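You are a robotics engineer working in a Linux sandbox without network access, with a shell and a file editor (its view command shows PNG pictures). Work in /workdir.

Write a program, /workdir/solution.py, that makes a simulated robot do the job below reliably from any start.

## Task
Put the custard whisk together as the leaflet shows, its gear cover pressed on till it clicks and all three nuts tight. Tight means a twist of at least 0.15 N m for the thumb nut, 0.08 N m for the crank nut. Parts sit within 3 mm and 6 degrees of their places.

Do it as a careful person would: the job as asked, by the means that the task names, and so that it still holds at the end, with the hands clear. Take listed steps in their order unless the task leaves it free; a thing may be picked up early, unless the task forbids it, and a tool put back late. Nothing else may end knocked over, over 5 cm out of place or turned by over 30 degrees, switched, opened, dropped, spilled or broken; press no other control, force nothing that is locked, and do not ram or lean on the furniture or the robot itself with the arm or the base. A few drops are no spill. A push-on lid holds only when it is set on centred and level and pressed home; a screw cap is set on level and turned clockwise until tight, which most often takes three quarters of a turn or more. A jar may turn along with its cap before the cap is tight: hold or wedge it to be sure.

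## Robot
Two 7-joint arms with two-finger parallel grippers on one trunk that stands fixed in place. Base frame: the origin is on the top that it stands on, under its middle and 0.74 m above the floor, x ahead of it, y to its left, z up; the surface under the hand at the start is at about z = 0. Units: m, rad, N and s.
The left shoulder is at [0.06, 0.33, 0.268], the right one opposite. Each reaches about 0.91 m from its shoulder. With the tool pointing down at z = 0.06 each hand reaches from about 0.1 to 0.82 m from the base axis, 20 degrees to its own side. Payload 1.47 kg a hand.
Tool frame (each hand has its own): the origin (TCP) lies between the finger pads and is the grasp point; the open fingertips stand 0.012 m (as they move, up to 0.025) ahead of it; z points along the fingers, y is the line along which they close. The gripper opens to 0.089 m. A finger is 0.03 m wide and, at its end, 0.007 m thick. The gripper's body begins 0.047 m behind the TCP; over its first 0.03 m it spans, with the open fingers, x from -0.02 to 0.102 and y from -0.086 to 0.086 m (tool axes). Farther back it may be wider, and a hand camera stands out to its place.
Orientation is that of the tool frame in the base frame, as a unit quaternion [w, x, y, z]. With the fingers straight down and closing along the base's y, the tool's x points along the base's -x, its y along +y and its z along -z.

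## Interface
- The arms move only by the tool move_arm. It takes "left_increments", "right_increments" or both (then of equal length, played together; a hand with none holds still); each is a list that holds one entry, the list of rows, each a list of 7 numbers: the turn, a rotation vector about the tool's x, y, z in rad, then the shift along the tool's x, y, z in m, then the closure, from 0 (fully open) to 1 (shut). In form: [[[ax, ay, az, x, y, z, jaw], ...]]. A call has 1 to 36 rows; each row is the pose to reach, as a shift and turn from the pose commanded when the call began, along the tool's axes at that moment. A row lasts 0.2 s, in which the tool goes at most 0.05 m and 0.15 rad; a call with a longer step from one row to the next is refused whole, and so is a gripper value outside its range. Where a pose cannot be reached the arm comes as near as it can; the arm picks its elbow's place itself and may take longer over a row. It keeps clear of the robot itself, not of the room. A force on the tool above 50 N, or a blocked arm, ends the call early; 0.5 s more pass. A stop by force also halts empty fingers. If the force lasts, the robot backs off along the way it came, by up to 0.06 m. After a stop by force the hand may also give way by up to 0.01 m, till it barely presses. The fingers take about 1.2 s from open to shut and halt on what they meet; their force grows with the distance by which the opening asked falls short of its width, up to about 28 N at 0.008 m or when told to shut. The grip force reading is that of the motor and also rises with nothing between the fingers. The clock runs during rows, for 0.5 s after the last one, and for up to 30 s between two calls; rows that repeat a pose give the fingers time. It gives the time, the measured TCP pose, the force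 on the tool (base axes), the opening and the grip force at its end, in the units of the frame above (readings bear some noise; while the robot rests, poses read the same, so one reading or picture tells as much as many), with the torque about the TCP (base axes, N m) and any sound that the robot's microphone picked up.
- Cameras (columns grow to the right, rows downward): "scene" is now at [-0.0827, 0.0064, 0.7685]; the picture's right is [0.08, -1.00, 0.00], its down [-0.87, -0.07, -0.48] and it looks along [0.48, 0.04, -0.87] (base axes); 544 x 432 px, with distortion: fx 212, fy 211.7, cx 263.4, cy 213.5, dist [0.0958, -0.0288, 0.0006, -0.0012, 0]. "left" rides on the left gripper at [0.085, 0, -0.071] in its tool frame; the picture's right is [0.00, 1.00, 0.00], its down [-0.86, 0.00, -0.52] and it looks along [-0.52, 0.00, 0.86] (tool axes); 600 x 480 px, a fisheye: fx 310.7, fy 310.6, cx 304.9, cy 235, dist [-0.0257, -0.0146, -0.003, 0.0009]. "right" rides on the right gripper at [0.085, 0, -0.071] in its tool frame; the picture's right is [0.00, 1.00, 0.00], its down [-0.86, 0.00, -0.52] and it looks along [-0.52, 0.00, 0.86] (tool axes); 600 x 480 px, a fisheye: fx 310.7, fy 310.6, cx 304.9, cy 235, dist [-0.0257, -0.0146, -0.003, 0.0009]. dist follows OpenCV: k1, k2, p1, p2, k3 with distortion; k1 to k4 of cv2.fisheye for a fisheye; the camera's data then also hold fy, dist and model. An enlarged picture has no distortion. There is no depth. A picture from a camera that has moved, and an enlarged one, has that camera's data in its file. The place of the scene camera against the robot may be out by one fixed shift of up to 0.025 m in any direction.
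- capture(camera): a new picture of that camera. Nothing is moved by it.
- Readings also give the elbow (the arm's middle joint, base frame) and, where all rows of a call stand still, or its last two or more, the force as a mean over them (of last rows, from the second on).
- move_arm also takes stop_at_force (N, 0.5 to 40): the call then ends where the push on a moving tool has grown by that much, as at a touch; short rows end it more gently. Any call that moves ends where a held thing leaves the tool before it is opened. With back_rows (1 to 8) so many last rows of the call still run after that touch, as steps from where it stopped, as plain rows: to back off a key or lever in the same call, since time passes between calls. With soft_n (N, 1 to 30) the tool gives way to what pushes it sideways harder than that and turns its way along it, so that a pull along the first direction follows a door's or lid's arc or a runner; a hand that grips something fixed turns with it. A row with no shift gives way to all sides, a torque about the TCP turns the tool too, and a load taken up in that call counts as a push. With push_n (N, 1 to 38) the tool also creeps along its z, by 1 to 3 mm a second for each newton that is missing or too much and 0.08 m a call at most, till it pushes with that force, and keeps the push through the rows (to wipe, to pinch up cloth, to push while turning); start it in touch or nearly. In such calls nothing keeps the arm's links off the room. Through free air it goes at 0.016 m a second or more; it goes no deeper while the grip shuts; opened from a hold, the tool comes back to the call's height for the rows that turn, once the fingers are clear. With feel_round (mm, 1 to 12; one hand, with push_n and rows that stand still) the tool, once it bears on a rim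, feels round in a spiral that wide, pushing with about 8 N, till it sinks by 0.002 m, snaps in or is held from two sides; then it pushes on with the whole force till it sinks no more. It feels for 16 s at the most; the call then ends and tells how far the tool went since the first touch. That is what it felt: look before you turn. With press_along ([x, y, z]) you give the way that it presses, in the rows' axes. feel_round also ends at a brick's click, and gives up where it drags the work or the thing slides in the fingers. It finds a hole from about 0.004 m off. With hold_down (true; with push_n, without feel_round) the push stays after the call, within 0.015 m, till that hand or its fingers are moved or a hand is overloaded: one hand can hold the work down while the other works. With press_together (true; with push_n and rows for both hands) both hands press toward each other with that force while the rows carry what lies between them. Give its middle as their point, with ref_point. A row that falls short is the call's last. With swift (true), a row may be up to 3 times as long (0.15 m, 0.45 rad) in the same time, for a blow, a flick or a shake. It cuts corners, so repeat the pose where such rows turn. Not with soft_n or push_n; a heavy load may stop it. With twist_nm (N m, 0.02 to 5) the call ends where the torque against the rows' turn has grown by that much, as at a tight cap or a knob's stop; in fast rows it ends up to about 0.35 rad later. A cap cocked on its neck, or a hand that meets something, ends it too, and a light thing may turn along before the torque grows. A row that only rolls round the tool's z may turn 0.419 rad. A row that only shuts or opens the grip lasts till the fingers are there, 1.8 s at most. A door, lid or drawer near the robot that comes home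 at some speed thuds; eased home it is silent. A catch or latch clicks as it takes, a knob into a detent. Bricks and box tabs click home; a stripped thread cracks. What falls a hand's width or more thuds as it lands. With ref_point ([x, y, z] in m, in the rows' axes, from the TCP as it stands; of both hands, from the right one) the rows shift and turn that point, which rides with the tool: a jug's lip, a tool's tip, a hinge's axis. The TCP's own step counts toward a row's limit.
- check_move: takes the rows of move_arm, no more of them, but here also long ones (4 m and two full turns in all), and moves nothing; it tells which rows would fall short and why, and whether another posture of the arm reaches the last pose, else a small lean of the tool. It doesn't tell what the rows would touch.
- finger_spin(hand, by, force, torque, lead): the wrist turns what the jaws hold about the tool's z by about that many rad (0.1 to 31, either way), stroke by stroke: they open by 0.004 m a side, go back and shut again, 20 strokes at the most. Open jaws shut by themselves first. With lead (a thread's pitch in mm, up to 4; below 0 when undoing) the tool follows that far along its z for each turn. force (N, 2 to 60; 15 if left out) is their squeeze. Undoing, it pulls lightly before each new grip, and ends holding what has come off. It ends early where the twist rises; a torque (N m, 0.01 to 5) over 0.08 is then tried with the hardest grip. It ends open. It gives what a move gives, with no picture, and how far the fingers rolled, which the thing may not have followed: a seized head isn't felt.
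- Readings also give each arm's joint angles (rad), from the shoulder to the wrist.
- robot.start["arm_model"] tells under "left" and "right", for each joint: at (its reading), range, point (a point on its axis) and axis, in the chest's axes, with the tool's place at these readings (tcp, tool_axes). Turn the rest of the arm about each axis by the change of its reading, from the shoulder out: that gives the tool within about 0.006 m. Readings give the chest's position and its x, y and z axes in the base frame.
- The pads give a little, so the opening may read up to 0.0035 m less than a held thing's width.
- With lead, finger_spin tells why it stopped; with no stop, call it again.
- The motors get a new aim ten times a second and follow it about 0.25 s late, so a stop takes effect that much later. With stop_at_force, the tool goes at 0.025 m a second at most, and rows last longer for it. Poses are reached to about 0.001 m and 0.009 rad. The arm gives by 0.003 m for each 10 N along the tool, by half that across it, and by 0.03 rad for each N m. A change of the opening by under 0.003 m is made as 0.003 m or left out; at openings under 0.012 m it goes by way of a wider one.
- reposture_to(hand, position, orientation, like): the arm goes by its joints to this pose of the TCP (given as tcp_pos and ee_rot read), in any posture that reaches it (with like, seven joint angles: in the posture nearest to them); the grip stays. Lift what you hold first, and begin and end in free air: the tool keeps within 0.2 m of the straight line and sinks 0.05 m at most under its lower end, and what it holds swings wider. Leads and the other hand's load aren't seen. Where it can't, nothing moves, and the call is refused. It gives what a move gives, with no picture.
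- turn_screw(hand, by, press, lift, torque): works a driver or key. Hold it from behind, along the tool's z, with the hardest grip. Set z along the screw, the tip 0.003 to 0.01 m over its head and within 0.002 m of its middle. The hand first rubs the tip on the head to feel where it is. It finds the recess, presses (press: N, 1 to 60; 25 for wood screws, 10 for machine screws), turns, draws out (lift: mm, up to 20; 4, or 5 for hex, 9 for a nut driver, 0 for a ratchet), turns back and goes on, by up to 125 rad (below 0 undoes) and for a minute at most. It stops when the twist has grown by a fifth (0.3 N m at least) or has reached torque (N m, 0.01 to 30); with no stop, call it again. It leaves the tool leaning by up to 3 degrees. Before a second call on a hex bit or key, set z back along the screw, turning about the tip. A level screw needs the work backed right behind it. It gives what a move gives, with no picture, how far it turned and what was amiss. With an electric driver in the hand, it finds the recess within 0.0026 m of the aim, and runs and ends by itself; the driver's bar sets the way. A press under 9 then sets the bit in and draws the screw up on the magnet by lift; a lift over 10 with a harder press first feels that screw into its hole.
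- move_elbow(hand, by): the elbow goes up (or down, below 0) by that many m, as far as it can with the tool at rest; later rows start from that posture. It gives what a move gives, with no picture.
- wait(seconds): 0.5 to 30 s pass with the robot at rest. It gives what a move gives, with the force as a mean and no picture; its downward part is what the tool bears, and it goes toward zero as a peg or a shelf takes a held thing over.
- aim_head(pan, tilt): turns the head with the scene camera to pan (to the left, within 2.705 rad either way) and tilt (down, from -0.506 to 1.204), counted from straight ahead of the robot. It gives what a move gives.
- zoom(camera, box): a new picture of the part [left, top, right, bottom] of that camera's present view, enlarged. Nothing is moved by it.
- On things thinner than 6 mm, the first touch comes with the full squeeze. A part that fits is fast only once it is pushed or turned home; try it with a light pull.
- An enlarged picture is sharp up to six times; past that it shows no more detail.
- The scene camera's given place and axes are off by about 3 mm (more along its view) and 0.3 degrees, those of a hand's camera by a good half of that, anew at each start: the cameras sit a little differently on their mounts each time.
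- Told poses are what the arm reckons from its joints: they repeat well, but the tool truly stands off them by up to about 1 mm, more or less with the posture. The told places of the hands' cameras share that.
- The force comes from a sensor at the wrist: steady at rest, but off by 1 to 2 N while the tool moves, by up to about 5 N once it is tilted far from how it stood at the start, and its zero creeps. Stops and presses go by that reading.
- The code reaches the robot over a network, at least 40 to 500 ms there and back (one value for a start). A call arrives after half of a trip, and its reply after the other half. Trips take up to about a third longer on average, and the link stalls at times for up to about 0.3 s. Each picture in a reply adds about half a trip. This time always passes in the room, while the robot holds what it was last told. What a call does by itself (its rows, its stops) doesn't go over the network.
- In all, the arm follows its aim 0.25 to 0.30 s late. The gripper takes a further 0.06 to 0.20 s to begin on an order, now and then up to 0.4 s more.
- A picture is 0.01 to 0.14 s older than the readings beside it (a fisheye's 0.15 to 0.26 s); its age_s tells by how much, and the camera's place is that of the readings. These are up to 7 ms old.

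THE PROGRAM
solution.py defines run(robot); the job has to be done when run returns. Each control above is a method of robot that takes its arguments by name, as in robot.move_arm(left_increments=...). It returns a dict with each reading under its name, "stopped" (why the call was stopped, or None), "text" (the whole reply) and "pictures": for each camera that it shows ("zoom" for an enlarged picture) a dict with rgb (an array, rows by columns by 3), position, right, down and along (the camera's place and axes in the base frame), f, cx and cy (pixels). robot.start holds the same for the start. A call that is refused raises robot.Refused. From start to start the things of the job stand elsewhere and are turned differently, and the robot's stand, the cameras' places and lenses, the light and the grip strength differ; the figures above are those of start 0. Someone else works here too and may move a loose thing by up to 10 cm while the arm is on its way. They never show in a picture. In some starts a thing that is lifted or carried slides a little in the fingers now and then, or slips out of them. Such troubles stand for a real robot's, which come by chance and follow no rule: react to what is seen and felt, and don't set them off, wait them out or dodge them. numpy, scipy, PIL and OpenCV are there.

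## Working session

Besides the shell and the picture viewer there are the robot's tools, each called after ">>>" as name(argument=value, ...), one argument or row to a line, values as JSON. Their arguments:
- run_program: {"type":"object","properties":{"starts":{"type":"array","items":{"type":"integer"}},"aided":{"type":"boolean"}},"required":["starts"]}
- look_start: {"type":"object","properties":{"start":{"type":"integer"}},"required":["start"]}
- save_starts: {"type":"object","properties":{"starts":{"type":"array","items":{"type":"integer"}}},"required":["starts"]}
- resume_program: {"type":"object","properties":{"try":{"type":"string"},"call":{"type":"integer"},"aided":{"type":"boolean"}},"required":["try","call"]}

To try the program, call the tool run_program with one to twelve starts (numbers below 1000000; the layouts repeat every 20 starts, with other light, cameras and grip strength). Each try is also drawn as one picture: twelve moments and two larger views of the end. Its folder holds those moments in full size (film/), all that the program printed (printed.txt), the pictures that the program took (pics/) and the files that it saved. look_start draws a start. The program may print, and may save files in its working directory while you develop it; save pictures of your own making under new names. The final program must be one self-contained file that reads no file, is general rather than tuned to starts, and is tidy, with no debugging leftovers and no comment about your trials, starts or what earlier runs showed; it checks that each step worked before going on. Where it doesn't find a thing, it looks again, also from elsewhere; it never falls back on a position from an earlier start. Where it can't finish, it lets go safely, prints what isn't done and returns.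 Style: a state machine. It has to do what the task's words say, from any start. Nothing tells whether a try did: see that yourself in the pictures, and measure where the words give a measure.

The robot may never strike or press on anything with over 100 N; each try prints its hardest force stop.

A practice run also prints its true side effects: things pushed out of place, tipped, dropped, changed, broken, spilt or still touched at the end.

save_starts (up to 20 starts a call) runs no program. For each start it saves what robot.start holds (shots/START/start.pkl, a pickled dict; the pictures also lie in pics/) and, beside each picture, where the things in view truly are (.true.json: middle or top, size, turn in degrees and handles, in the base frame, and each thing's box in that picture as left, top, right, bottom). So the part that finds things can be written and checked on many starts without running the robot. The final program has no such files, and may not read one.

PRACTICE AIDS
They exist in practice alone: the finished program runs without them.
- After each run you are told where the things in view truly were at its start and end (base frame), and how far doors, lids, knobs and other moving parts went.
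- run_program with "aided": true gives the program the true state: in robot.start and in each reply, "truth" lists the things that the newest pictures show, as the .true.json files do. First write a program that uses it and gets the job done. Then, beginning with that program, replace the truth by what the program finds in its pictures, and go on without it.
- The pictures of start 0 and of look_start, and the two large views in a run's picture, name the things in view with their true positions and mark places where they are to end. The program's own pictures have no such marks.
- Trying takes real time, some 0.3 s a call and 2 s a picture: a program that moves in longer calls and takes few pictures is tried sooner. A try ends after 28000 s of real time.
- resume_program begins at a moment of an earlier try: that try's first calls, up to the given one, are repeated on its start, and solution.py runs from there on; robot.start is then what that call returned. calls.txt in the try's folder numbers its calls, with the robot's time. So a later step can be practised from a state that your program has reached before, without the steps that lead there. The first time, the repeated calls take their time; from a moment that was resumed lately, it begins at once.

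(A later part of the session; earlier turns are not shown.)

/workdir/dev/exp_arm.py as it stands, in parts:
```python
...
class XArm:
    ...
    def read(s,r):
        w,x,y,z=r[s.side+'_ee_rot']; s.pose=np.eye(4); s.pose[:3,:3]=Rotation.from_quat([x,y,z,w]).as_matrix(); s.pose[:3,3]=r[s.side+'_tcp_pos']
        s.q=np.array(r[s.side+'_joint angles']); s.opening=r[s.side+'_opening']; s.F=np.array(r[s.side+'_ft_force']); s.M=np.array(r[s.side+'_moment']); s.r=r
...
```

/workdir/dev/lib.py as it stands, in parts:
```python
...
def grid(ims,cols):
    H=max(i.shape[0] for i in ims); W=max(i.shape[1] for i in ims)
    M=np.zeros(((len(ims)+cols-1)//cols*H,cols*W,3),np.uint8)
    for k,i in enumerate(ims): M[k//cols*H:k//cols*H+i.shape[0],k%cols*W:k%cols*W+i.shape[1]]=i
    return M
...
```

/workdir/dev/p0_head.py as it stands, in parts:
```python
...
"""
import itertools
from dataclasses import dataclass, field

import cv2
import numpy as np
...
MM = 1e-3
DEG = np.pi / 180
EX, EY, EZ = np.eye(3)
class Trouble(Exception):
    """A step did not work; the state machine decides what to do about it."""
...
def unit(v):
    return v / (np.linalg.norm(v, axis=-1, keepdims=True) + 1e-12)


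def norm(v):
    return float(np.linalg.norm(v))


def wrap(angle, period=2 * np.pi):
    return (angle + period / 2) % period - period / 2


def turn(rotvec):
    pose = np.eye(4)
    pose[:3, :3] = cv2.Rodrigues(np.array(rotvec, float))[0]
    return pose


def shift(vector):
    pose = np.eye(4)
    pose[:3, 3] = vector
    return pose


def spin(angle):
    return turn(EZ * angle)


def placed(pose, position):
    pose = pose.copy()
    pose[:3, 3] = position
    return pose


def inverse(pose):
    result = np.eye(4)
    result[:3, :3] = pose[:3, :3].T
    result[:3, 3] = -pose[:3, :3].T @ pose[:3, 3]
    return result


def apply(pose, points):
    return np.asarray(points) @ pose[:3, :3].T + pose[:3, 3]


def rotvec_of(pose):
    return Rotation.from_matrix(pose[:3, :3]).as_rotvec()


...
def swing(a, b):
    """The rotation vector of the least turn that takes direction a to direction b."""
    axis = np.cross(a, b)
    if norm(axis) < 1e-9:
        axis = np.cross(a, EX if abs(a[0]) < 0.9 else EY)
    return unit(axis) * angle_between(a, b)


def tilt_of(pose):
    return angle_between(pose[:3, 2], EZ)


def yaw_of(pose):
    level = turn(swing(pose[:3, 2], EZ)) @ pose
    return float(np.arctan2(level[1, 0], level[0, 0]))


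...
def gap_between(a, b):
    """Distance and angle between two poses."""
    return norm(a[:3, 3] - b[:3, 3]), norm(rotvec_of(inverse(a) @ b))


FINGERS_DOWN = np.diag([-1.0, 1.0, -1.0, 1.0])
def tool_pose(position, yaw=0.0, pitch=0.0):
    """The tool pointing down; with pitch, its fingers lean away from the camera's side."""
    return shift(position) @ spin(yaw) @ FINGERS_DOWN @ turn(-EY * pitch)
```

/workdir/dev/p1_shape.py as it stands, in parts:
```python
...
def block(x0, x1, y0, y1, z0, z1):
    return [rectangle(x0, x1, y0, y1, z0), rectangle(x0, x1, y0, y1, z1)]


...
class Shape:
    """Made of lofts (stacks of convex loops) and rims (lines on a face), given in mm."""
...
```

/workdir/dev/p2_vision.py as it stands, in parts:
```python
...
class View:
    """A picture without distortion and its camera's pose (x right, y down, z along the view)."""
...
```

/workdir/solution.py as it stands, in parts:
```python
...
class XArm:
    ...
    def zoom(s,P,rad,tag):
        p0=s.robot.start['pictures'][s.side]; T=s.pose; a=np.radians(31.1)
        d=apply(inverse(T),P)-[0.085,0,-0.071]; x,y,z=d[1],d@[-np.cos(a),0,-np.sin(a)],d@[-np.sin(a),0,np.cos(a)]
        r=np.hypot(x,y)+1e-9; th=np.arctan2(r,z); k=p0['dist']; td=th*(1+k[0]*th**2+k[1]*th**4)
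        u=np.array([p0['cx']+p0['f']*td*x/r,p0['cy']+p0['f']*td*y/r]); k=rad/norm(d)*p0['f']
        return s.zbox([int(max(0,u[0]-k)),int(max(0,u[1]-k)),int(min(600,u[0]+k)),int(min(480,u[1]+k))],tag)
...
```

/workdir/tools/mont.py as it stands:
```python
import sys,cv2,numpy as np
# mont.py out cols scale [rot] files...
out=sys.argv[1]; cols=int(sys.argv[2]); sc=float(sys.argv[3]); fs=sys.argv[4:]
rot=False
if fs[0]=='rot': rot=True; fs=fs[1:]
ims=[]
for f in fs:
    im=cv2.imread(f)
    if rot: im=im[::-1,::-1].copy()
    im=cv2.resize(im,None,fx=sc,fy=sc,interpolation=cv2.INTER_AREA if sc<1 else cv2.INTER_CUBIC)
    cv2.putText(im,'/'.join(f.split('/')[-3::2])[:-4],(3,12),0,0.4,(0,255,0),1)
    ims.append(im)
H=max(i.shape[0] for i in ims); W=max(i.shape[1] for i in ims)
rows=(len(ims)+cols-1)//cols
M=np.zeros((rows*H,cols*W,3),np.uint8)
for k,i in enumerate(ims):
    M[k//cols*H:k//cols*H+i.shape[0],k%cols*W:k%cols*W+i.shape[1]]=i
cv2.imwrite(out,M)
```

View /workdir/v/a.png

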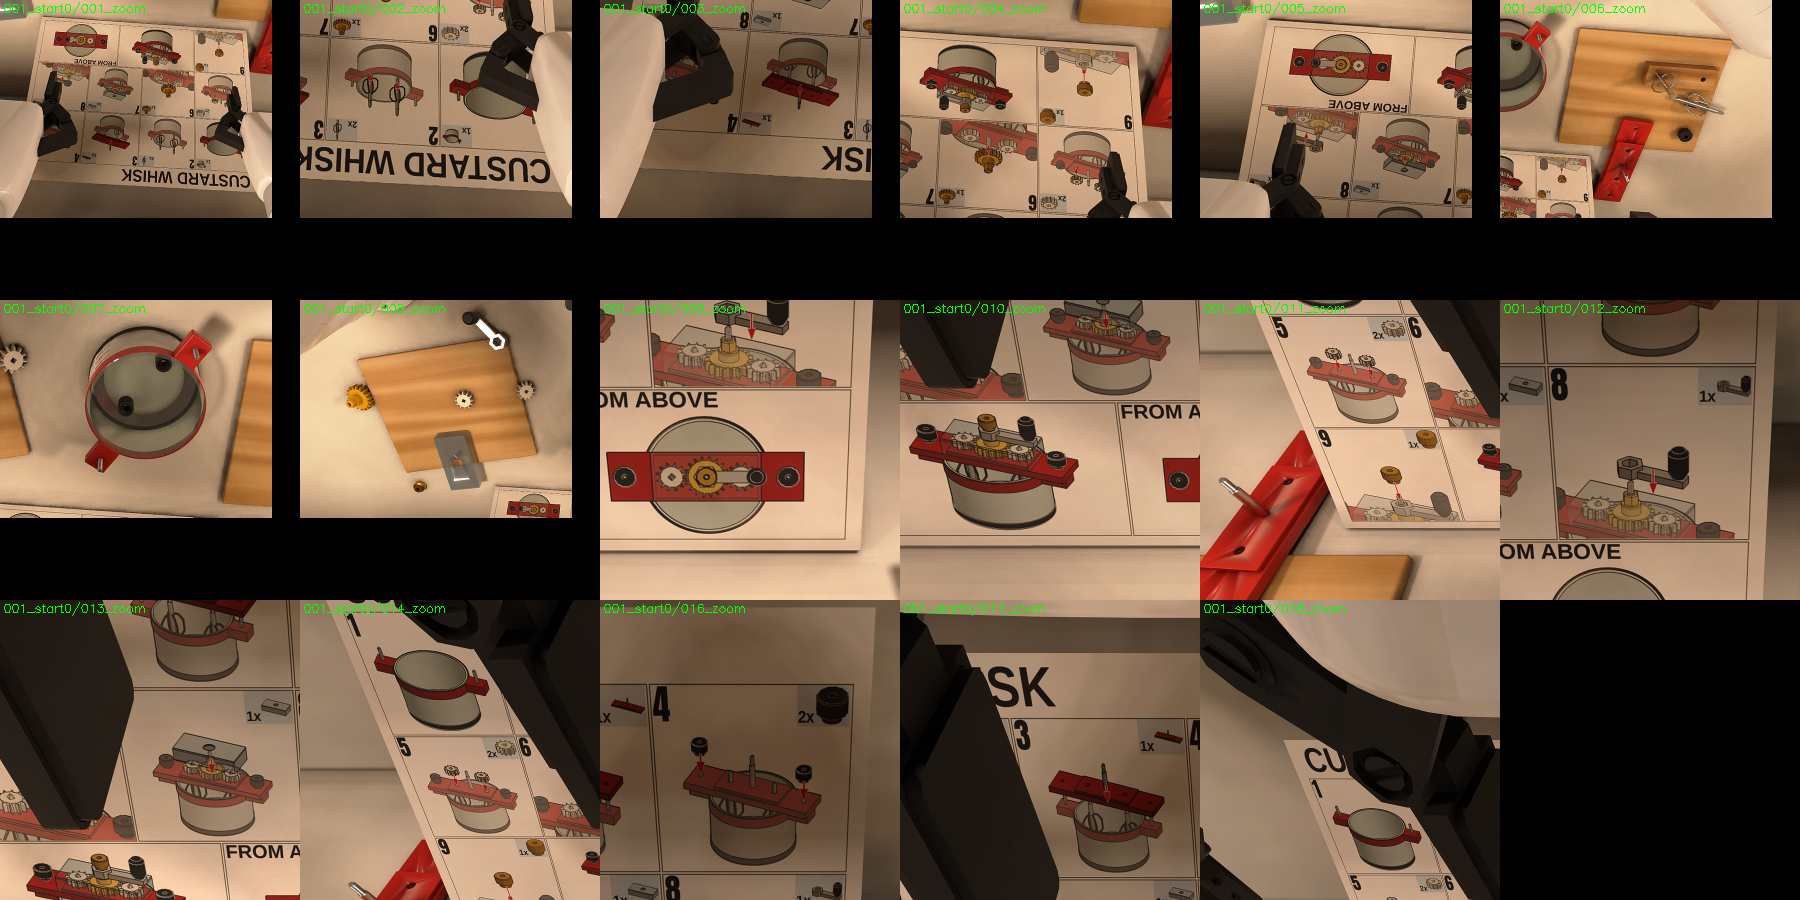

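```bash
cd /workdir && python3 - <<'E'
import pickle,numpy as np
exec(open('dev/p0_head.py').read())
np.set_printoptions(precision=2,suppress=True,linewidth=170)
for s in range(20):
    st=pickle.load(open(f'shots/{s}/start.pkl','rb'))
    o=[]
    for side in ('left','right'):
        w,x,y,z=st[side+'_ee_rot']; T=np.eye(4); T[:3,:3]=Rotation.from_quat([x,y,z,w]).as_matrix(); T[:3,3]=st[side+'_tcp_pos']
        p=st['pictures'][side]; C=np.eye(4); C[:3,:3]=Rotation.from_matrix(np.c_[p['right'],p['down'],p['along']]).as_matrix(); C[:3,3]=p['position']
        M=inverse(T)@C; N=turn(-EY*31.14*DEG)@spin(np.pi/2)
        o+=[M[:3,3]*1000,rotvec_of(M@N.T)/DEG,p['cx'],p['cy']]
    print(s,*o,st['chest position'])
E
python3 tools/mont.py v/a.png 5 0.66 $(for i in $(seq 0 19); do echo shots/$i/pics/000_scene.png; done)
```

```text
0 [ 84.    -0.11 -71.3 ] [-0.06  0.07 -0.01] 304.9 235.0 [ 85.1    0.03 -71.1 ] [-0.03 -0.   -0.12] 304.9 235.0 [0.0, -0.0001, 0.2678]
1 [ 85.9   0.5 -71.3] [-0.02  0.05  0.01] 304.9 235.0 [ 84.96  -0.13 -71.47] [ 0.01  0.02 -0.09] 304.9 235.0 [-0.0001, -0.0001, 0.2679]
2 [ 84.7  -0.7 -71.1] [-0.05 -0.04 -0.02] 304.9 235.0 [ 84.96   0.3  -70.97] [ 0.01 -0.    0.01] 304.9 235.0 [-0.0002, 0.0001, 0.268]
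3 [ 85.8  -0.9 -71.3] [0.01 0.03 0.05] 304.9 235.0 [ 84.8   -0.27 -71.2 ] [-0.01  0.02  0.1 ] 304.9 235.0 [0.0, 0.0001, 0.2682]
4 [ 85.4    0.67 -70.9 ] [ 0.02  0.07 -0.  ] 304.9 235.0 [ 85.2   0.  -71.4] [ 0.01  0.05 -0.02] 304.9 235.0 [-0.0, -0.0, 0.2678]
5 [ 85.2   -1.04 -71.  ] [ 0.01 -0.07  0.03] 304.9 235.0 [ 85.1    0.17 -71.1 ] [ 0.06 -0.    0.11] 304.9 235.0 [-0.0001, -0.0, 0.268]
6 [ 84.4   0.6 -70.9] [-0.02  0.01 -0.1 ] 304.9 235.0 [ 85.26   0.07 -71.27] [ 0.01 -0.02 -0.05] 304.9 235.0 [-0.0, -0.0001, 0.268]
7 [ 84.5  -0.7 -71. ] [ 0.05 -0.07 -0.05] 304.9 235.0 [ 85.24   0.31 -70.83] [ 0.07 -0.11  0.04] 304.9 235.0 [-0.0001, -0.0001, 0.2678]
8 [ 85.15  -0.89 -71.23] [-0.06 -0.06  0.09] 304.9 235.0 [ 84.9  -0.1 -71.2] [-0.05 -0.05  0.02] 304.9 235.0 [0.0001, 0.0001, 0.2681]
9 [ 84.2   -0.64 -71.4 ] [-0.09 -0.02  0.06] 304.9 235.0 [ 85.06   0.24 -71.27] [-0.04 -0.01  0.08] 304.9 235.0 [-0.0001, -0.0, 0.2679]
10 [ 85.    0.7 -71. ] [-0.06  0.02 -0.  ] 304.9 235.0 [ 85.1    0.03 -71.1 ] [-0.02 -0.02 -0.09] 304.9 235.0 [0.0001, 0.0001, 0.2679]
11 [ 84.7  -0.7 -71.3] [ 0.02  0.08 -0.04] 304.9 235.0 [ 85.1   0.1 -71.1] [ 0.1   0.08 -0.1 ] 304.9 235.0 [-0.0001, -0.0, 0.2679]
12 [ 86.4    0.45 -71.  ] [ 0.04 -0.03  0.02] 304.9 235.0 [ 85.    0.  -71.2] [ 0.01 -0.01 -0.07] 304.9 235.0 [-0.0001, -0.0, 0.2681]
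13 [ 85.96   0.2  -71.17] [ 0.04  0.16 -0.04] 304.9 235.0 [ 85.04  -0.14 -70.93] [-0.05  0.04  0.01] 304.9 235.0 [0.0, 0.0001, 0.268]
14 [ 85.4   -1.03 -71.2 ] [ 0.05 -0.09 -0.03] 304.9 235.0 [ 84.84   0.07 -71.03] [ 0.11 -0.14 -0.05] 304.9 235.0 [0.0, 0.0, 0.2679]
15 [ 84.36   0.97 -71.27] [0.11 0.02 0.  ] 304.9 235.0 [ 85.2    0.27 -71.2 ] [ 0.09 -0.06  0.06] 304.9 235.0 [-0.0002, 0.0, 0.2678]
16 [ 83.6  -0.3 -71.1] [-0.04  0.07 -0.  ] 304.9 235.0 [ 85.4   -0.07 -71.4 ] [-0.02  0.07  0.06] 304.9 235.0 [-0.0, -0.0001, 0.2679]
17 [ 86.1   -0.13 -71.2 ] [-0.   -0.04  0.02] 304.9 235.0 [ 85.06  -0.03 -71.37] [-0.01  0.04 -0.02] 304.9 235.0 [-0.0, -0.0, 0.2681]
18 [ 86.34   0.37 -71.03] [-0.05 -0.07  0.04] 304.9 235.0 [ 85.2  -0.1 -71.6] [-0.03 -0.03  0.03] 304.9 235.0 [0.0, 0.0002, 0.268]
19 [ 86.   -0.8 -71.4] [-0.04  0.03 -0.04] 304.9 235.0 [ 84.8  -0.2 -70.9] [-0.04  0.03 -0.04] 304.9 235.0 [-0.0001, -0.0, 0.2679]
```

View /workdir/v/a.png

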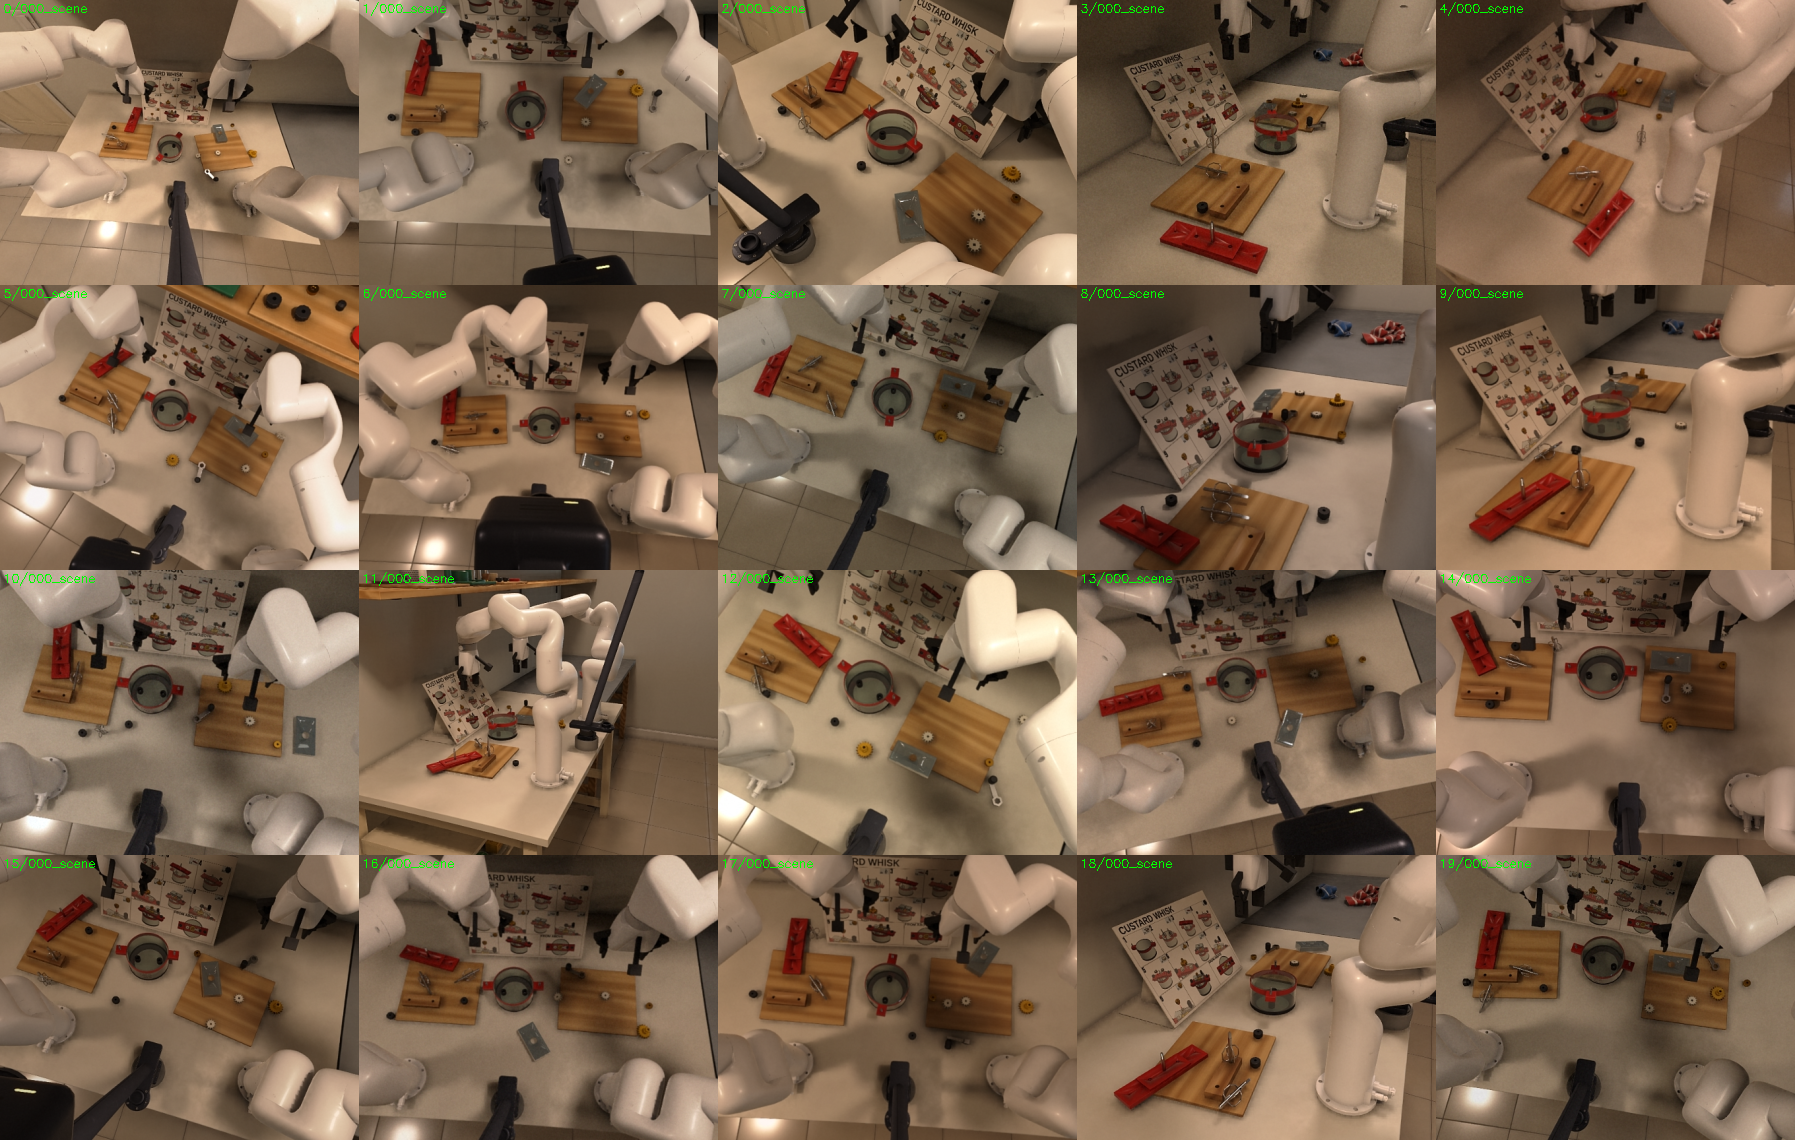

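```bash
cd /workdir && cat > dev/p3_arm.py <<'E'
# ---------------------------------------------------------------------------------------------
# Arms
# ---------------------------------------------------------------------------------------------

class Kinematics:
    """The arm's joints, to foresee which poses it reaches and which way its wrist has to turn."""

    def __init__(self, start, side):
        model = start["arm_model"][side]
        chest = shift(start["chest position"])
        self.at = np.array(model["at"])
        self.limits = np.array(model["range"])
        self.points = apply(chest, model["point"])
        self.axes = unit(np.array(model["axis"]))
        self.tool = chest @ frame(*model["tool_axes"], model["tcp"])
        self.shoulder = self.points[1]

    def chain(self, joints):
        """The tool's pose, and each joint's point and axis."""
        rot, offset = np.eye(3), np.zeros(3)
        points, axes = np.empty((7, 3)), np.empty((7, 3))
        for i in range(7):
            points[i], axes[i] = rot @ self.points[i] + offset, rot @ self.axes[i]
            rot = rot @ cv2.Rodrigues(self.axes[i] * (joints[i] - self.at[i]))[0]
            offset = points[i] - rot @ self.points[i]
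        pose = np.eye(4)
        pose[:3, :3] = rot
        return placed(pose, offset) @ self.tool, points, axes

    def follow(self, pose, joints, rounds=8):
        """Joints for a pose near the given joints' own, with the elbow drawn upright; None if there are none."""
        joints = np.array(joints, float)
        for _ in range(rounds):
            tool, points, axes = self.chain(joints)
            error = np.r_[pose[:3, 3] - tool[:3, 3], 0.3 * rotvec_of(pose @ tool.T)]
            jacobian = np.vstack([np.cross(axes, tool[:3, 3] - points).T, 0.3 * axes.T])
            solve = jacobian.T @ np.linalg.inv(jacobian @ jacobian.T + 1e-4 * np.eye(6))
            wish = np.zeros(7)
            wish[2] = -0.5 * joints[2]
            step = solve @ error + wish - solve @ (jacobian @ wish)
            joints += step * min(1.0, 0.6 / (np.abs(step).max() + 1e-9))
            if norm(error) < 2e-3 and np.abs(step).max() < 0.03:
                break
        return joints if norm(error) < 5e-3 else None

    def posture(self, pose):
        """The arm's natural joints for a pose, or None."""
        wrist = pose[:3, 3] - 0.25 * pose[:3, 2] - self.shoulder
        joints = np.array([self.axes[0][2] * np.arctan2(wrist[1], wrist[0]), -0.3, 0, 2.4, 0, 1.0, 0])
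        tool, _, axes = self.chain(joints)
        aligned = turn(swing(tool[:3, 2], pose[:3, 2])) @ tool
        joints[6] = rotvec_of(pose @ aligned.T) @ pose[:3, 2] * np.sign(axes[6] @ tool[:3, 2])
        joints = self.follow(pose, joints, 25)
        return None if joints is None else np.r_[joints[:6], wrap(joints[6])]

    def margin(self, joints):
        """How far the nearest joint is from its limit."""
        if joints is None:
            return -1.0
        return float(np.minimum(joints - self.limits[:, 0], self.limits[:, 1] - joints).min())


def glide(start, goal, step=0.04, roll=0.0, round_about=None):
    """Poses from start to goal, straight or round a vertical axis; lean and roll change evenly."""
    leans = [swing(-EZ, pose[:3, 2]) for pose in (start, goal)]
    yaws = [yaw_of(turn(-lean) @ pose @ FINGERS_DOWN) for lean, pose in zip(leans, (start, goal))]
    rolled = roll + wrap(yaws[1] - yaws[0] - roll)
    swept = np.hypot(rolled, norm(leans[1] - leans[0]))
    shares = np.linspace(0, 1, 30)[:, None]
    track = start[:3, 3] + (goal[:3, 3] - start[:3, 3]) * shares
    if round_about is not None:
        ends = np.log([complex(*(pose[:2, 3] - round_about[:2])) for pose in (start, goal)])
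        arc = np.exp(ends[0] + (ends[1] - ends[0]) * shares[:, 0])
        track[:, :2] = round_about[:2] + np.c_[arc.real, arc.imag]
    length = 29 * np.linalg.norm(np.diff(track, axis=0), axis=1).max()
    count = int(np.ceil(max(length / step, swept / min(0.13, step * 6), 1)))
    return [shift([np.interp(s, shares[:, 0], column) for column in track.T])
            @ turn(leans[0] + (leans[1] - leans[0]) * s) @ spin(yaws[0] + rolled * s) @ FINGERS_DOWN
            for s in np.arange(1, count + 1) / count]


def camera_pose(picture):
    return frame(picture["right"], picture["down"], picture["along"], picture["position"])


class Arm:
    """One arm with its gripper and camera. Rows are reckoned from the pose that was last measured."""

    def __init__(self, robot, side):
        self.robot, self.side = robot, side
        self.kinematics = Kinematics(robot.start, side)
        self.lens = robot.start["pictures"][side]
        self.read(robot.start)
        self.mount = self.told_mount = inverse(self.pose) @ camera_pose(self.lens)
        self.asked = min(self.opening, WIDEST)
        self.load = self.grip = None

    def read(self, reply):
        w, x, y, z = reply[self.side + "_ee_rot"]
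        self.pose = shift(reply[self.side + "_tcp_pos"]) @ turn(Rotation.from_quat([x, y, z, w]).as_rotvec())
        self.joints = np.array(reply[self.side + "_joint angles"])
        self.opening = reply[self.side + "_opening"]
        self.force = np.array(reply[self.side + "_ft_force"])
        self.moment = np.array(reply[self.side + "_moment"])
        return reply

    @property
    def place(self):
        return self.pose[:3, 3].copy()

    def rows(self, poses):
        closure = float(np.clip(1 - self.asked / WIDEST, 0, 1))
        steps = [inverse(self.pose) @ pose for pose in poses]
        return {self.side + "_increments": [[[*map(float, rotvec_of(s)), *map(float, s[:3, 3]), closure]
                                             for s in steps]]}

    def play(self, poses, **options):
        """One call, whatever comes of it."""
        return self.read(self.robot.move_arm(**self.rows(poses), **options))

    def follow(self, poses):
        """Goes through poses in free air."""
        for first in range(0, len(poses), 20):
            part = poses[first:first + 20]
            if max(np.divide(gap_between(self.pose, part[0]), (0.049, 0.148))) > 1:
                part = glide(self.pose, part[0])[:-1] + part
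            stopped = self.play(part)["stopped"]
            distance, angle = gap_between(self.pose, part[-1])
            if stopped or distance > 12 * MM or angle > 4 * DEG:
                raise Trouble(f"the {self.side} arm did not get where it was sent ({stopped})")

    def set_opening(self, width):
        self.asked = width
        return self.play([self.pose])

    def pixel_of(self, points):
        """Where points show in the hand camera's whole picture."""
        local = apply(inverse(self.pose @ self.mount), points)
        angle = np.arctan2(np.linalg.norm(local[..., :2], axis=-1), local[..., 2])[..., None]
        bent = angle * (1 + self.lens["dist"][0] * angle ** 2 + self.lens["dist"][1] * angle ** 4)
        return np.array([self.lens["cx"], self.lens["cy"]]) + self.lens["f"] * bent * unit(local[..., :2])

    def picture(self, box):
        shot = self.robot.zoom(camera=self.side, box=[int(side) for side in box])["pictures"]["zoom"]
        self.pose = placed(camera_pose(shot) @ inverse(self.told_mount), self.place)
        return View(shot["rgb"], self.pose @ self.mount, shot["f"], (shot["cx"], shot["cy"]),
                    [(hand_shape(round(self.opening / MM)), self.pose)])

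    def picture_of(self, points, border=8 * MM):
        """An enlarged picture that takes in these points."""
        pixels = self.pixel_of(np.vstack([np.reshape(points, (-1, 3)) + border * way for way in (*np.eye(3), *-np.eye(3))]))
        size = np.array(self.lens["rgb"].shape[1::-1])
        pixels = np.clip(pixels, 0, size)
        half = np.minimum(max(np.ptp(pixels, axis=0).max(), 100), size) / 2
        middle = np.clip((pixels.min(0) + pixels.max(0)) / 2, half, size - half)
        return self.picture([*(middle - half), *(middle + half)])


E
python3 - <<'E'
s=open('/workdir/dev/p0_head.py').read()
s=s.replace('''def placed(pose, position):''','''def frame(x, y, z, position):
    return shift(position) @ turn(Rotation.from_matrix(np.c_[x, y, z]).as_rotvec())


def placed(pose, position):''')
s=s.replace('import itertools\nfrom dataclasses import dataclass, field\n','import itertools\nfrom dataclasses import dataclass, field\nfrom functools import lru_cache\n')
s=s.replace('''    return Rotation.from_matrix(pose[:3, :3]).as_rotvec()
''','''    sine = np.array([pose[2, 1] - pose[1, 2], pose[0, 2] - pose[2, 0], pose[1, 0] - pose[0, 1]]) / 2
    cosine = (pose[0, 0] + pose[1, 1] + pose[2, 2] - 1) / 2
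    if cosine < -0.99:
        return Rotation.from_matrix(pose[:3, :3]).as_rotvec()
    return sine / (norm(sine) + 1e-15) * np.arctan2(norm(sine), cosine)
''')
open('/workdir/dev/p0_head.py','w').write(s)
E
cat > dev/p1b_parts.py <<'E'
# ---------------------------------------------------------------------------------------------
# The gripper
# ---------------------------------------------------------------------------------------------

WIDEST = 88.8 * MM


def tip_reach(opening):
    """How far the fingertips stand ahead of the TCP; they swing forward on their links as they shut."""
    return np.sqrt((55 * MM) ** 2 - (opening / 2 - 9 * MM) ** 2) - 31.5 * MM


@lru_cache(None)
def hand_boxes(opening):
    """The hand at an opening (mm) as boxes in the tool's frame: x0, x1, y0, y1, z0, z1 in mm."""
    y, z = opening / 2, tip_reach(opening * MM) / MM
    finger = [(-15, 15, y, y + 8.5, z - 14, z), (-15, 15, y, y + 13, z - 38, z - 14),
              (-17, 17, y + 2, y + 24, z - 51, z - 38), (-20, 20, y + 4, y + 36, z - 75, z - 51)]
    other = [(x0, x1, -y1, -y0, z0, z1) for x0, x1, y0, y1, z0, z1 in finger]
    body = [(-21, 21, -62, 62, -77, -47), (-40, 40, -66, 66, -150, -77), (40, 104, -46, 46, -150, -52),
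            (-46, 46, -46, 46, -260, -150)]
    return np.array(finger + other + body, float)


@lru_cache(None)
def hand_shape(opening):
    return Shape([block(*(box + [-1, 1, -1, 1, -1, 1])) for box in hand_boxes(opening)[:10]], spacing=100)


E
cat > dev/shim.py <<'E'
# ===== dev shim (never in the final program) =====
import time, pickle, os
np.set_printoptions(precision=2, suppress=True, linewidth=190)
T0=time.time(); NPIC=[0]; TAG=['']; NCALL=[0]
def say(*a): print('[%4.0f]'%(time.time()-T0),*a,flush=True)
def pz(P): return '%s t%.1f y%.1f'%(np.round(P[:3,3]*1000,1),tilt_of(P)/DEG,yaw_of(P)/DEG)
class Spy:
    def __init__(s,robot): s.r=robot; s.start=robot.start; s.Refused=robot.Refused; s.last=robot.start
    def __getattr__(s,name):
        f=getattr(s.r,name)
        def call(**kw):
            t=time.time(); r=f(**kw); NCALL[0]+=1; s.last=r
            side=kw.get('hand') or ('left' if 'left_increments' in kw else 'right' if 'right_increments' in kw else None)
            extra=[l[:260] for l in r['text'].split('\n') if l and not l.startswith(('left_','right_','chest','time_s','head','truth')) and 'allow a turn' not in l]
            o={k:v for k,v in kw.items() if 'increments' not in k and k!='hand'}
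            if name=='zoom': say('#%d'%NCALL[0],'zoom',NPIC[0],kw['camera'],kw['box'],'dt%.1f'%(time.time()-t))
            elif name=='check_move':
                if 'in reach' not in r['text']: say('#%d'%NCALL[0],'check',r['text'][:300])
            elif side:
                n=len(kw[side+'_increments'][0]) if side+'_increments' in kw else name
                say('#%d'%NCALL[0],side[0].upper(),n,o or '','dt%.1f'%(time.time()-t),np.round(np.array(r[side+'_tcp_pos'])*1000,1),'F',np.round(r[side+'_ft_force'],1),'M',np.round(r[side+'_moment'],2),'op%.1f'%(r[side+'_opening']*1000),'q7 %.2f'%r[side+'_joint angles'][6],extra or '')
            else: say('#%d'%NCALL[0],name,o,extra)
            return r
        return call
_picture=Arm.picture
def picture(self,box):
    v=_picture(self,box); v.number=NPIC[0]
    os.makedirs('views',exist_ok=True)
    pickle.dump(dict(png=cv2.imencode('.png',v.rgb,[cv2.IMWRITE_PNG_COMPRESSION,1])[1],camera=v.camera,focal=v.focal,centre=v.centre,tool=self.pose,opening=self.opening,side=self.side,tag=TAG[0],box=box,truth=self.robot.last.get('truth')),open('views/%03d.pkl'%NPIC[0],'wb')); NPIC[0]+=1
    return v
Arm.picture=picture
E
cat > dev/x_survey.py <<'E'
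def goto(a,T):
    for roll in (0,3.8,-3.8):
        path=glide(a.pose,T,0.045,roll); q=a.joints; ok=True
        for P in path:
            q=a.kinematics.follow(P,q)
            if a.kinematics.margin(q)<0.02: ok=False; break
        if ok: return a.follow(path+[T])
    say('NO PATH',T[:3,3]); raise Trouble('x')
def run(robot):
    robot=Spy(robot); L,R=Arm(robot,'left'),Arm(robot,'right')
    def up(a,y,s): goto(a,tool_pose([0.33,y,0.33],s*90*DEG,-15*DEG))
    def shots(a):
        TAG[0]='survey'; a.picture([40,0,330,290]); a.picture([280,0,570,290])
    def cal(a):
        TAG[0]='finger'; a.picture([110,270,230,410]); a.picture([385,270,505,410])
    up(L,0.60,1); shots(L)
    for y in (-0.09,-0.28,-0.47):
        up(R,y,-1); shots(R)
        if y==-0.09: cal(R)
    for y in (0.43,0.26):
        up(L,y,1); shots(L)
    cal(L)
E
cat > tools/build.sh <<'E'
#!/bin/bash
# build.sh [extra dev files]  -> solution.py
cd /workdir/dev; cat p[0-9]*.py "$@" > ../solution.py; python3 -m py_compile ../solution.py && wc -l ../solution.py
E
chmod +x tools/build.sh; tools/build.sh shim.py x_survey.py
```

```text
618 ../solution.py
```

>>> run_program(
  starts=[0,1,13],
)

```text
start 0: the program ran to its end; ended at 22 s after 22 calls; force stops 0; side effects: none; picture: runs/006_start0/film.png
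truly, at the start (base frame, m): whisk jar middle [0.262, 0.065, 0.053], turned -32.0 degrees; whisk bridge middle [0.472, 0.322, 0.039], turned -4.0 degrees; beater middle [0.323, 0.432, 0.025], turned -105.0 degrees; small gear middle [0.245, -0.097, 0.012], turned 98.0 degrees; beater middle [0.268, 0.34, 0.061], turned 90.0 degrees; small gear middle [0.271, -0.207, 0.016], turned 109.0 degrees; large gear middle [0.286, -0.401, 0.023], turned -80.0 degrees; crank middle [0.138, -0.163, 0.027], turned -131.0 degrees; thumb nut middle [0.199, 0.488, 0.009], turned -151.0 degrees; thumb nut middle [0.39, 0.425, 0.019], turned 30.0 degrees; gear cover middle [0.4, -0.224, 0.023], turned 12.0 degrees; crank nut middle [0.48, -0.315, 0.008], turned 86.0 degrees; beater board middle [0.318, 0.325, 0.014], turned -90.0 degrees; whisk leaflet middle [0.563, 0.05, 0.133], turned -90.0 degrees; gear board middle [0.298, -0.234, 0.005], turned -76.0 degrees
truly, at the end (base frame, m): whisk jar middle [0.262, 0.065, 0.053], turned -32.0 degrees; whisk bridge middle [0.472, 0.322, 0.039], turned -4.0 degrees; beater middle [0.323, 0.432, 0.025], turned -105.0 degrees; small gear middle [0.245, -0.097, 0.012], turned 98.0 degrees; beater middle [0.268, 0.34, 0.061], turned 90.0 degrees; small gear middle [0.271, -0.207, 0.016], turned 109.0 degrees; large gear middle [0.286, -0.401, 0.023], turned -80.0 degrees; crank middle [0.138, -0.163, 0.027], turned -131.0 degrees; thumb nut middle [0.199, 0.488, 0.009], turned -151.0 degrees; thumb nut middle [0.39, 0.425, 0.019], turned 30.0 degrees; gear cover middle [0.4, -0.224, 0.023], turned 12.0 degrees; crank nut middle [0.48, -0.315, 0.008], turned 86.0 degrees; beater board middle [0.318, 0.325, 0.014], turned -90.0 degrees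; whisk leaflet middle [0.563, 0.05, 0.133], turned -90.0 degrees; gear board middle [0.298, -0.234, 0.005], turned -76.0 degrees
[   4] #1 L 14  dt4.0 [330.3 600.3 330.2] F [ 0.1 -0.3  0.1] M [ 0.04  0.01 -0.01] op88.8 q7 -2.29 
[   6] #2 zoom 0 left [40, 0, 330, 290] dt2.2
[   8] #3 zoom 1 left [280, 0, 570, 290] dt2.2
[  12] #4 R 14  dt3.8 [330.1 -89.9 330.4] F [ 0.  -0.2  0. ] M [0.04 0.   0.01] op88.8 q7 -1.09 
[  15] #5 zoom 2 right [40, 0, 330, 290] dt2.7
[  17] #6 zoom 3 right [280, 0, 570, 290] dt2.0
[  19] #7 zoom 4 right [110, 270, 230, 410] dt2.0
[  21] #8 zoom 5 right [385, 270, 505, 410] dt2.1
[  23] #9 R 6  dt2.0 [ 330.3 -280.3  329.7] F [ 0.1  0.2 -0.1] M [-0.01  0.01  0.02] op88.8 q7 -1.44 
[  25] #10 zoom 6 right [40, 0, 330, 290] dt2.0
[  27] #11 zoom 7 right [280, 0, 570, 290] dt2.0
[  30] #12 R 6  dt2.3 [ 330.3 -470.5  330.1] F [ 0.   0.  -0.1] M [0.02 0.01 0.01] op88.8 q7 -1.85 
[  32] #13 zoom 8 right [40, 0, 330, 290] dt2.5
[  34] #14 zoom 9 right [280, 0, 570, 290] dt1.9
[  36] #15 L 5  dt1.5 [330.1 429.7 330.3] F [ 0.2 -0.1  0.1] M [ 0.02  0.03 -0.01] op88.8 q7 -1.84 
[  38] #16 zoom 10 left [40, 0, 330, 290] dt1.7
[  40] #17 zoom 11 left [280, 0, 570, 290] dt2.2
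[  42] #18 L 5  dt2.1 [331.3 259.9 329.9] F [ 0.1 -0.3 -0.1] M [ 0.03  0.02 -0.01] op88.8 q7 -1.47 
[  44] #19 zoom 12 left [40, 0, 330, 290] dt2.4
[  47] #20 zoom 13 left [280, 0, 570, 290] dt2.3
[  49] #21 zoom 14 left [110, 270, 230, 410] dt2.1
[  51] #22 zoom 15 left [385, 270, 505, 410] dt2.0

start 1: the program ran to its end; ended at 18 s after 22 calls; force stops 0; side effects: none; picture: runs/006_start1/film.png
truly, at the start (base frame, m): whisk jar middle [0.239, 0.089, 0.053], turned 12.0 degrees; whisk bridge middle [0.397, 0.476, 0.04], turned -9.0 degrees; beater middle [0.188, 0.239, 0.051], turned 164.0 degrees; small gear middle [0.08, -0.068, 0.006], turned 165.0 degrees; beater middle [0.231, 0.382, 0.061], turned 126.0 degrees; small gear middle [0.218, -0.124, 0.016], turned 96.0 degrees; large gear middle [0.341, -0.304, 0.028], turned -160.0 degrees; crank middle [0.303, -0.37, 0.02], turned -11.0 degrees; thumb nut middle [0.155, 0.473, 0.019], turned 96.0 degrees; thumb nut middle [0.205, 0.564, 0.009], turned 91.0 degrees; gear cover middle [0.328, -0.137, 0.023], turned 143.0 degrees; crank nut middle [0.409, -0.248, 0.008], turned 63.0 degrees; whisk leaflet middle [0.531, 0.097, 0.133], turned -89.0 degrees; gear board middle [0.268, -0.175, 0.005], turned -90.0 degrees; beater board middle [0.265, 0.396, 0.014], turned -89.0 degrees
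truly, at the end (base frame, m): whisk jar middle [0.239, 0.089, 0.053], turned 12.0 degrees; whisk bridge middle [0.397, 0.476, 0.04], turned -9.0 degrees; beater middle [0.188, 0.239, 0.051], turned 164.0 degrees; small gear middle [0.08, -0.068, 0.006], turned 165.0 degrees; beater middle [0.231, 0.382, 0.061], turned 126.0 degrees; small gear middle [0.218, -0.124, 0.016], turned 96.0 degrees; large gear middle [0.341, -0.304, 0.028], turned -160.0 degrees; crank middle [0.303, -0.37, 0.02], turned -11.0 degrees; thumb nut middle [0.155, 0.473, 0.019], turned 96.0 degrees; thumb nut middle [0.205, 0.564, 0.009], turned 91.0 degrees; gear cover middle [0.328, -0.137, 0.023], turned 143.0 degrees; crank nut middle [0.409, -0.248, 0.008], turned 63.0 degrees; whisk leaflet middle [0.531, 0.097, 0.133], turned -89.0 degrees; beater board middle [0.265, 0.396, 0.014], turned -89.0 degrees; gear board middle [0.268, -0.175, 0.005], turned -90.0 degrees
[   4] #1 L 14  dt4.1 [329.3 600.4 329.9] F [-0.1  0.1  0.4] M [ 0.   -0.02  0.02] op88.9 q7 -1.93 
[   6] #2 zoom 0 left [40, 0, 330, 290] dt2.0
[   8] #3 zoom 1 left [280, 0, 570, 290] dt1.9
[  12] #4 R 14  dt4.1 [330.1 -90.1 330.2] F [0.  0.4 0.4] M [-0.08 -0.01  0.  ] op88.9 q7 -1.09 
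[  15] #5 zoom 2 right [40, 0, 330, 290] dt2.6
[  17] #6 zoom 3 right [280, 0, 570, 290] dt1.9
[  19] #7 zoom 4 right [110, 270, 230, 410] dt1.9
[  21] #8 zoom 5 right [385, 270, 505, 410] dt1.9
[  23] #9 R 6  dt2.1 [ 330.7 -280.2  329.1] F [0.  0.3 0.4] M [-0.07  0.01  0.  ] op88.9 q7 -1.45 
[  25] #10 zoom 6 right [40, 0, 330, 290] dt2.0
[  27] #11 zoom 7 right [280, 0, 570, 290] dt1.8
[  29] #12 R 6  dt2.2 [ 330.5 -469.7  330.2] F [0.1 0.3 0.3] M [-0.04  0.01  0.  ] op88.9 q7 -1.85 
[  32] #13 zoom 8 right [40, 0, 330, 290] dt2.4
[  33] #14 zoom 9 right [280, 0, 570, 290] dt1.8
[  35] #15 L 5  dt2.0 [330.2 429.2 330.8] F [0.  0.5 0.1] M [-0.08  0.01  0.  ] op88.9 q7 -1.58 
[  37] #16 zoom 10 left [40, 0, 330, 290] dt1.8
[  39] #17 zoom 11 left [280, 0, 570, 290] dt1.6
[  41] #18 L 5  dt2.0 [330.5 260.1 330.6] F [-0.1  0.2  0.2] M [-0.02 -0.02  0.01] op88.9 q7 -1.25 
[  43] #19 zoom 12 left [40, 0, 330, 290] dt1.9
[  45] #20 zoom 13 left [280, 0, 570, 290] dt2.2
[  47] #21 zoom 14 left [110, 270, 230, 410] dt2.0
[  49] #22 zoom 15 left [385, 270, 505, 410] dt1.9

start 13: the program ran to its end; ended at 17 s after 22 calls; force stops 0; side effects: none; picture: runs/006_start13/film.png
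truly, at the start (base frame, m): whisk jar middle [0.309, 0.035, 0.053], turned -93.0 degrees; whisk bridge middle [0.322, 0.405, 0.041], turned -85.0 degrees; beater middle [0.389, 0.237, 0.019], turned -180.0 degrees; small gear middle [0.181, 0.08, 0.006], turned -134.0 degrees; beater middle [0.218, 0.34, 0.061], turned 90.0 degrees; small gear middle [0.286, -0.241, 0.016], turned -97.0 degrees; large gear middle [0.401, -0.336, 0.023], turned 7.0 degrees; crank middle [0.171, -0.403, 0.012], turned -17.0 degrees; thumb nut middle [0.326, 0.21, 0.019], turned -3.0 degrees; thumb nut middle [0.127, 0.211, 0.009], turned 144.0 degrees; gear cover middle [0.114, -0.108, 0.019], turned 150.0 degrees; crank nut middle [0.305, -0.423, 0.008], turned -26.0 degrees; whisk leaflet middle [0.524, 0.005, 0.133], turned -93.0 degrees; gear board middle [0.261, -0.223, 0.005], turned -91.0 degrees; beater board middle [0.268, 0.325, 0.014], turned -90.0 degrees
truly, at the end (base frame, m): whisk jar middle [0.309, 0.035, 0.053], turned -93.0 degrees; whisk bridge middle [0.322, 0.405, 0.041], turned -85.0 degrees; beater middle [0.389, 0.237, 0.019], turned -180.0 degrees; small gear middle [0.181, 0.08, 0.006], turned -134.0 degrees; beater middle [0.218, 0.34, 0.061], turned 90.0 degrees; small gear middle [0.286, -0.241, 0.016], turned -97.0 degrees; large gear middle [0.401, -0.336, 0.023], turned 7.0 degrees; crank middle [0.171, -0.403, 0.012], turned -17.0 degrees; thumb nut middle [0.326, 0.21, 0.019], turned -3.0 degrees; thumb nut middle [0.127, 0.211, 0.009], turned 144.0 degrees; gear cover middle [0.114, -0.108, 0.019], turned 150.0 degrees; crank nut middle [0.305, -0.423, 0.008], turned -26.0 degrees; beater board middle [0.268, 0.325, 0.014], turned -90.0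 degrees; whisk leaflet middle [0.524, 0.005, 0.133], turned -93.0 degrees; gear board middle [0.261, -0.223, 0.005], turned -91.0 degrees
[   3] #1 L 14  dt3.3 [329.4 599.5 329.7] F [ 0.3 -0.9  0. ] M [ 0.13  0.05 -0.01] op88.9 q7 -2.29 
[   5] #2 zoom 0 left [40, 0, 330, 290] dt2.0
[   7] #3 zoom 1 left [280, 0, 570, 290] dt1.5
[  10] #4 R 14  dt3.4 [329.6 -90.4 330.1] F [ 0.1  0.3 -0.2] M [-0.03  0.    0.  ] op88.9 q7 -0.81 
[  13] #5 zoom 2 right [40, 0, 330, 290] dt2.5
[  15] #6 zoom 3 right [280, 0, 570, 290] dt1.9
[  17] #7 zoom 4 right [110, 270, 230, 410] dt1.8
[  18] #8 zoom 5 right [385, 270, 505, 410] dt1.6
[  20] #9 R 6  dt2.0 [ 329.3 -279.9  329. ] F [0.3 0.5 0.2] M [-0.08  0.04  0.01] op88.9 q7 -1.07 
[  22] #10 zoom 6 right [40, 0, 330, 290] dt1.9
[  24] #11 zoom 7 right [280, 0, 570, 290] dt1.7
[  26] #12 R 6  dt2.1 [ 329.6 -470.2  329.3] F [0.1 0.1 0.2] M [-0.03  0.01  0.01] op88.9 q7 -1.43 
[  28] #13 zoom 8 right [40, 0, 330, 290] dt1.9
[  30] #14 zoom 9 right [280, 0, 570, 290] dt1.7
[  32] #15 L 5  dt2.0 [330.3 430.2 330.9] F [ 0.4 -0.2 -0.1] M [ 0.02  0.06 -0.01] op88.9 q7 -1.84 
[  34] #16 zoom 10 left [40, 0, 330, 290] dt1.6
[  36] #17 zoom 11 left [280, 0, 570, 290] dt1.9
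[  37] #18 L 5  dt1.2 [330.2 259.9 330.9] F [0.1 0.  0.2] M [0.   0.01 0.  ] op88.9 q7 -1.47 
[  39] #19 zoom 12 left [40, 0, 330, 290] dt1.8
[  41] #20 zoom 13 left [280, 0, 570, 290] dt2.0
[  42] #21 zoom 14 left [110, 270, 230, 410] dt1.7
[  44] #22 zoom 15 left [385, 270, 505, 410] dt1.7
```

```bash
cd /workdir; ls -la --time-style=full-iso runs/006_start*/views/{000,015}.pkl
python3 - <<'E'
s=open('/workdir/dev/shim.py').read()
s=s.replace("def say(*a): print('[%4.0f]'%(time.time()-T0),*a,flush=True)","def say(*a):\n    with open('log.txt','a') as f: print('[%4.0f]'%(time.time()-T0),*a,file=f)")
open('/workdir/dev/shim.py','w').write(s)
E
cat > dev/lib.py.new <<'E'
import pickle,sys,inspect,time,json,glob,os
for _f in sorted(glob.glob('/workdir/dev/p[0-9]*.py')): exec(compile(open(_f).read(),_f,'exec'))
def pz(P): return '%s t%.1f y%.1f'%(np.round(P[:3,3]*1000,1),tilt_of(P)/DEG,yaw_of(P)/DEG)
def load(run,n):
    d=pickle.load(open(f'/workdir/runs/{run}/views/{n:03d}.pkl','rb'))
    v=View(cv2.imdecode(d['png'],1),d['camera'],d['focal'],d['centre'],[(hand_shape(round(d['opening']*1000)),d['tool'])]); v.tool=d['tool']; v.side=d['side']; v.tag=d['tag']; v.opening=d['opening']; v.number=n; v.truth=d.get('truth')
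    return v
def truth(s):
    T={}
    for c in ('scene','left','right'):
        for t in json.load(open(f'/workdir/shots/{s%20}/pics/000_{c}.true.json'))['things']: T[(t['name'],tuple(t['centre']))]=t
    return [t for t in T.values() if t['centre'][2]<0.5]
E
tail -n +3 dev/lib.py >> dev/lib.py.new; mv dev/lib.py.new dev/lib.py; rm dev/base0.py
cat > tools/sv.py <<'E'
# sv.py run out cols scale n...   (n may be a-b)
exec(open('/workdir/dev/lib.py').read())
run,out,cols,sc=sys.argv[1:5]; ims=[]
for a in sys.argv[5:]:
    for n in range(int(a.split('-')[0]),int(a.split('-')[-1])+1):
        try: v=load(run,n)
        except FileNotFoundError: continue
        im=cv2.resize((255*(v.rgb[:,:,::-1]/255.)**0.8).astype(np.uint8),None,fx=float(sc),fy=float(sc),interpolation=cv2.INTER_AREA); cv2.putText(im,f'{n} {v.side[0]} {v.tag}',(3,14),0,0.5,(0,255,0),1); ims.append(im)
cv2.imwrite(out,grid(ims,int(cols)))
E
python3 tools/sv.py 006_start13 v/a.png 4 0.7 0-15
```

```text
-rw-r--r-- 1 agent agent 543190 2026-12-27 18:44:30.244760412 +0000 runs/006_start0/views/000.pkl
-rw-r--r-- 1 agent agent 527351 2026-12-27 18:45:15.101394298 +0000 runs/006_start0/views/015.pkl
-rw-r--r-- 1 agent agent 485950 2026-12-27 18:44:28.387272314 +0000 runs/006_start1/views/000.pkl
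-rw-r--r-- 1 agent agent 473108 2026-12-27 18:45:11.243975642 +0000 runs/006_start1/views/015.pkl
-rw-r--r-- 1 agent agent 425659 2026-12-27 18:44:29.154169201 +0000 runs/006_start13/views/000.pkl
-rw-r--r-- 1 agent agent 404355 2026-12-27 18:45:07.967274860 +0000 runs/006_start13/views/015.pkl
```

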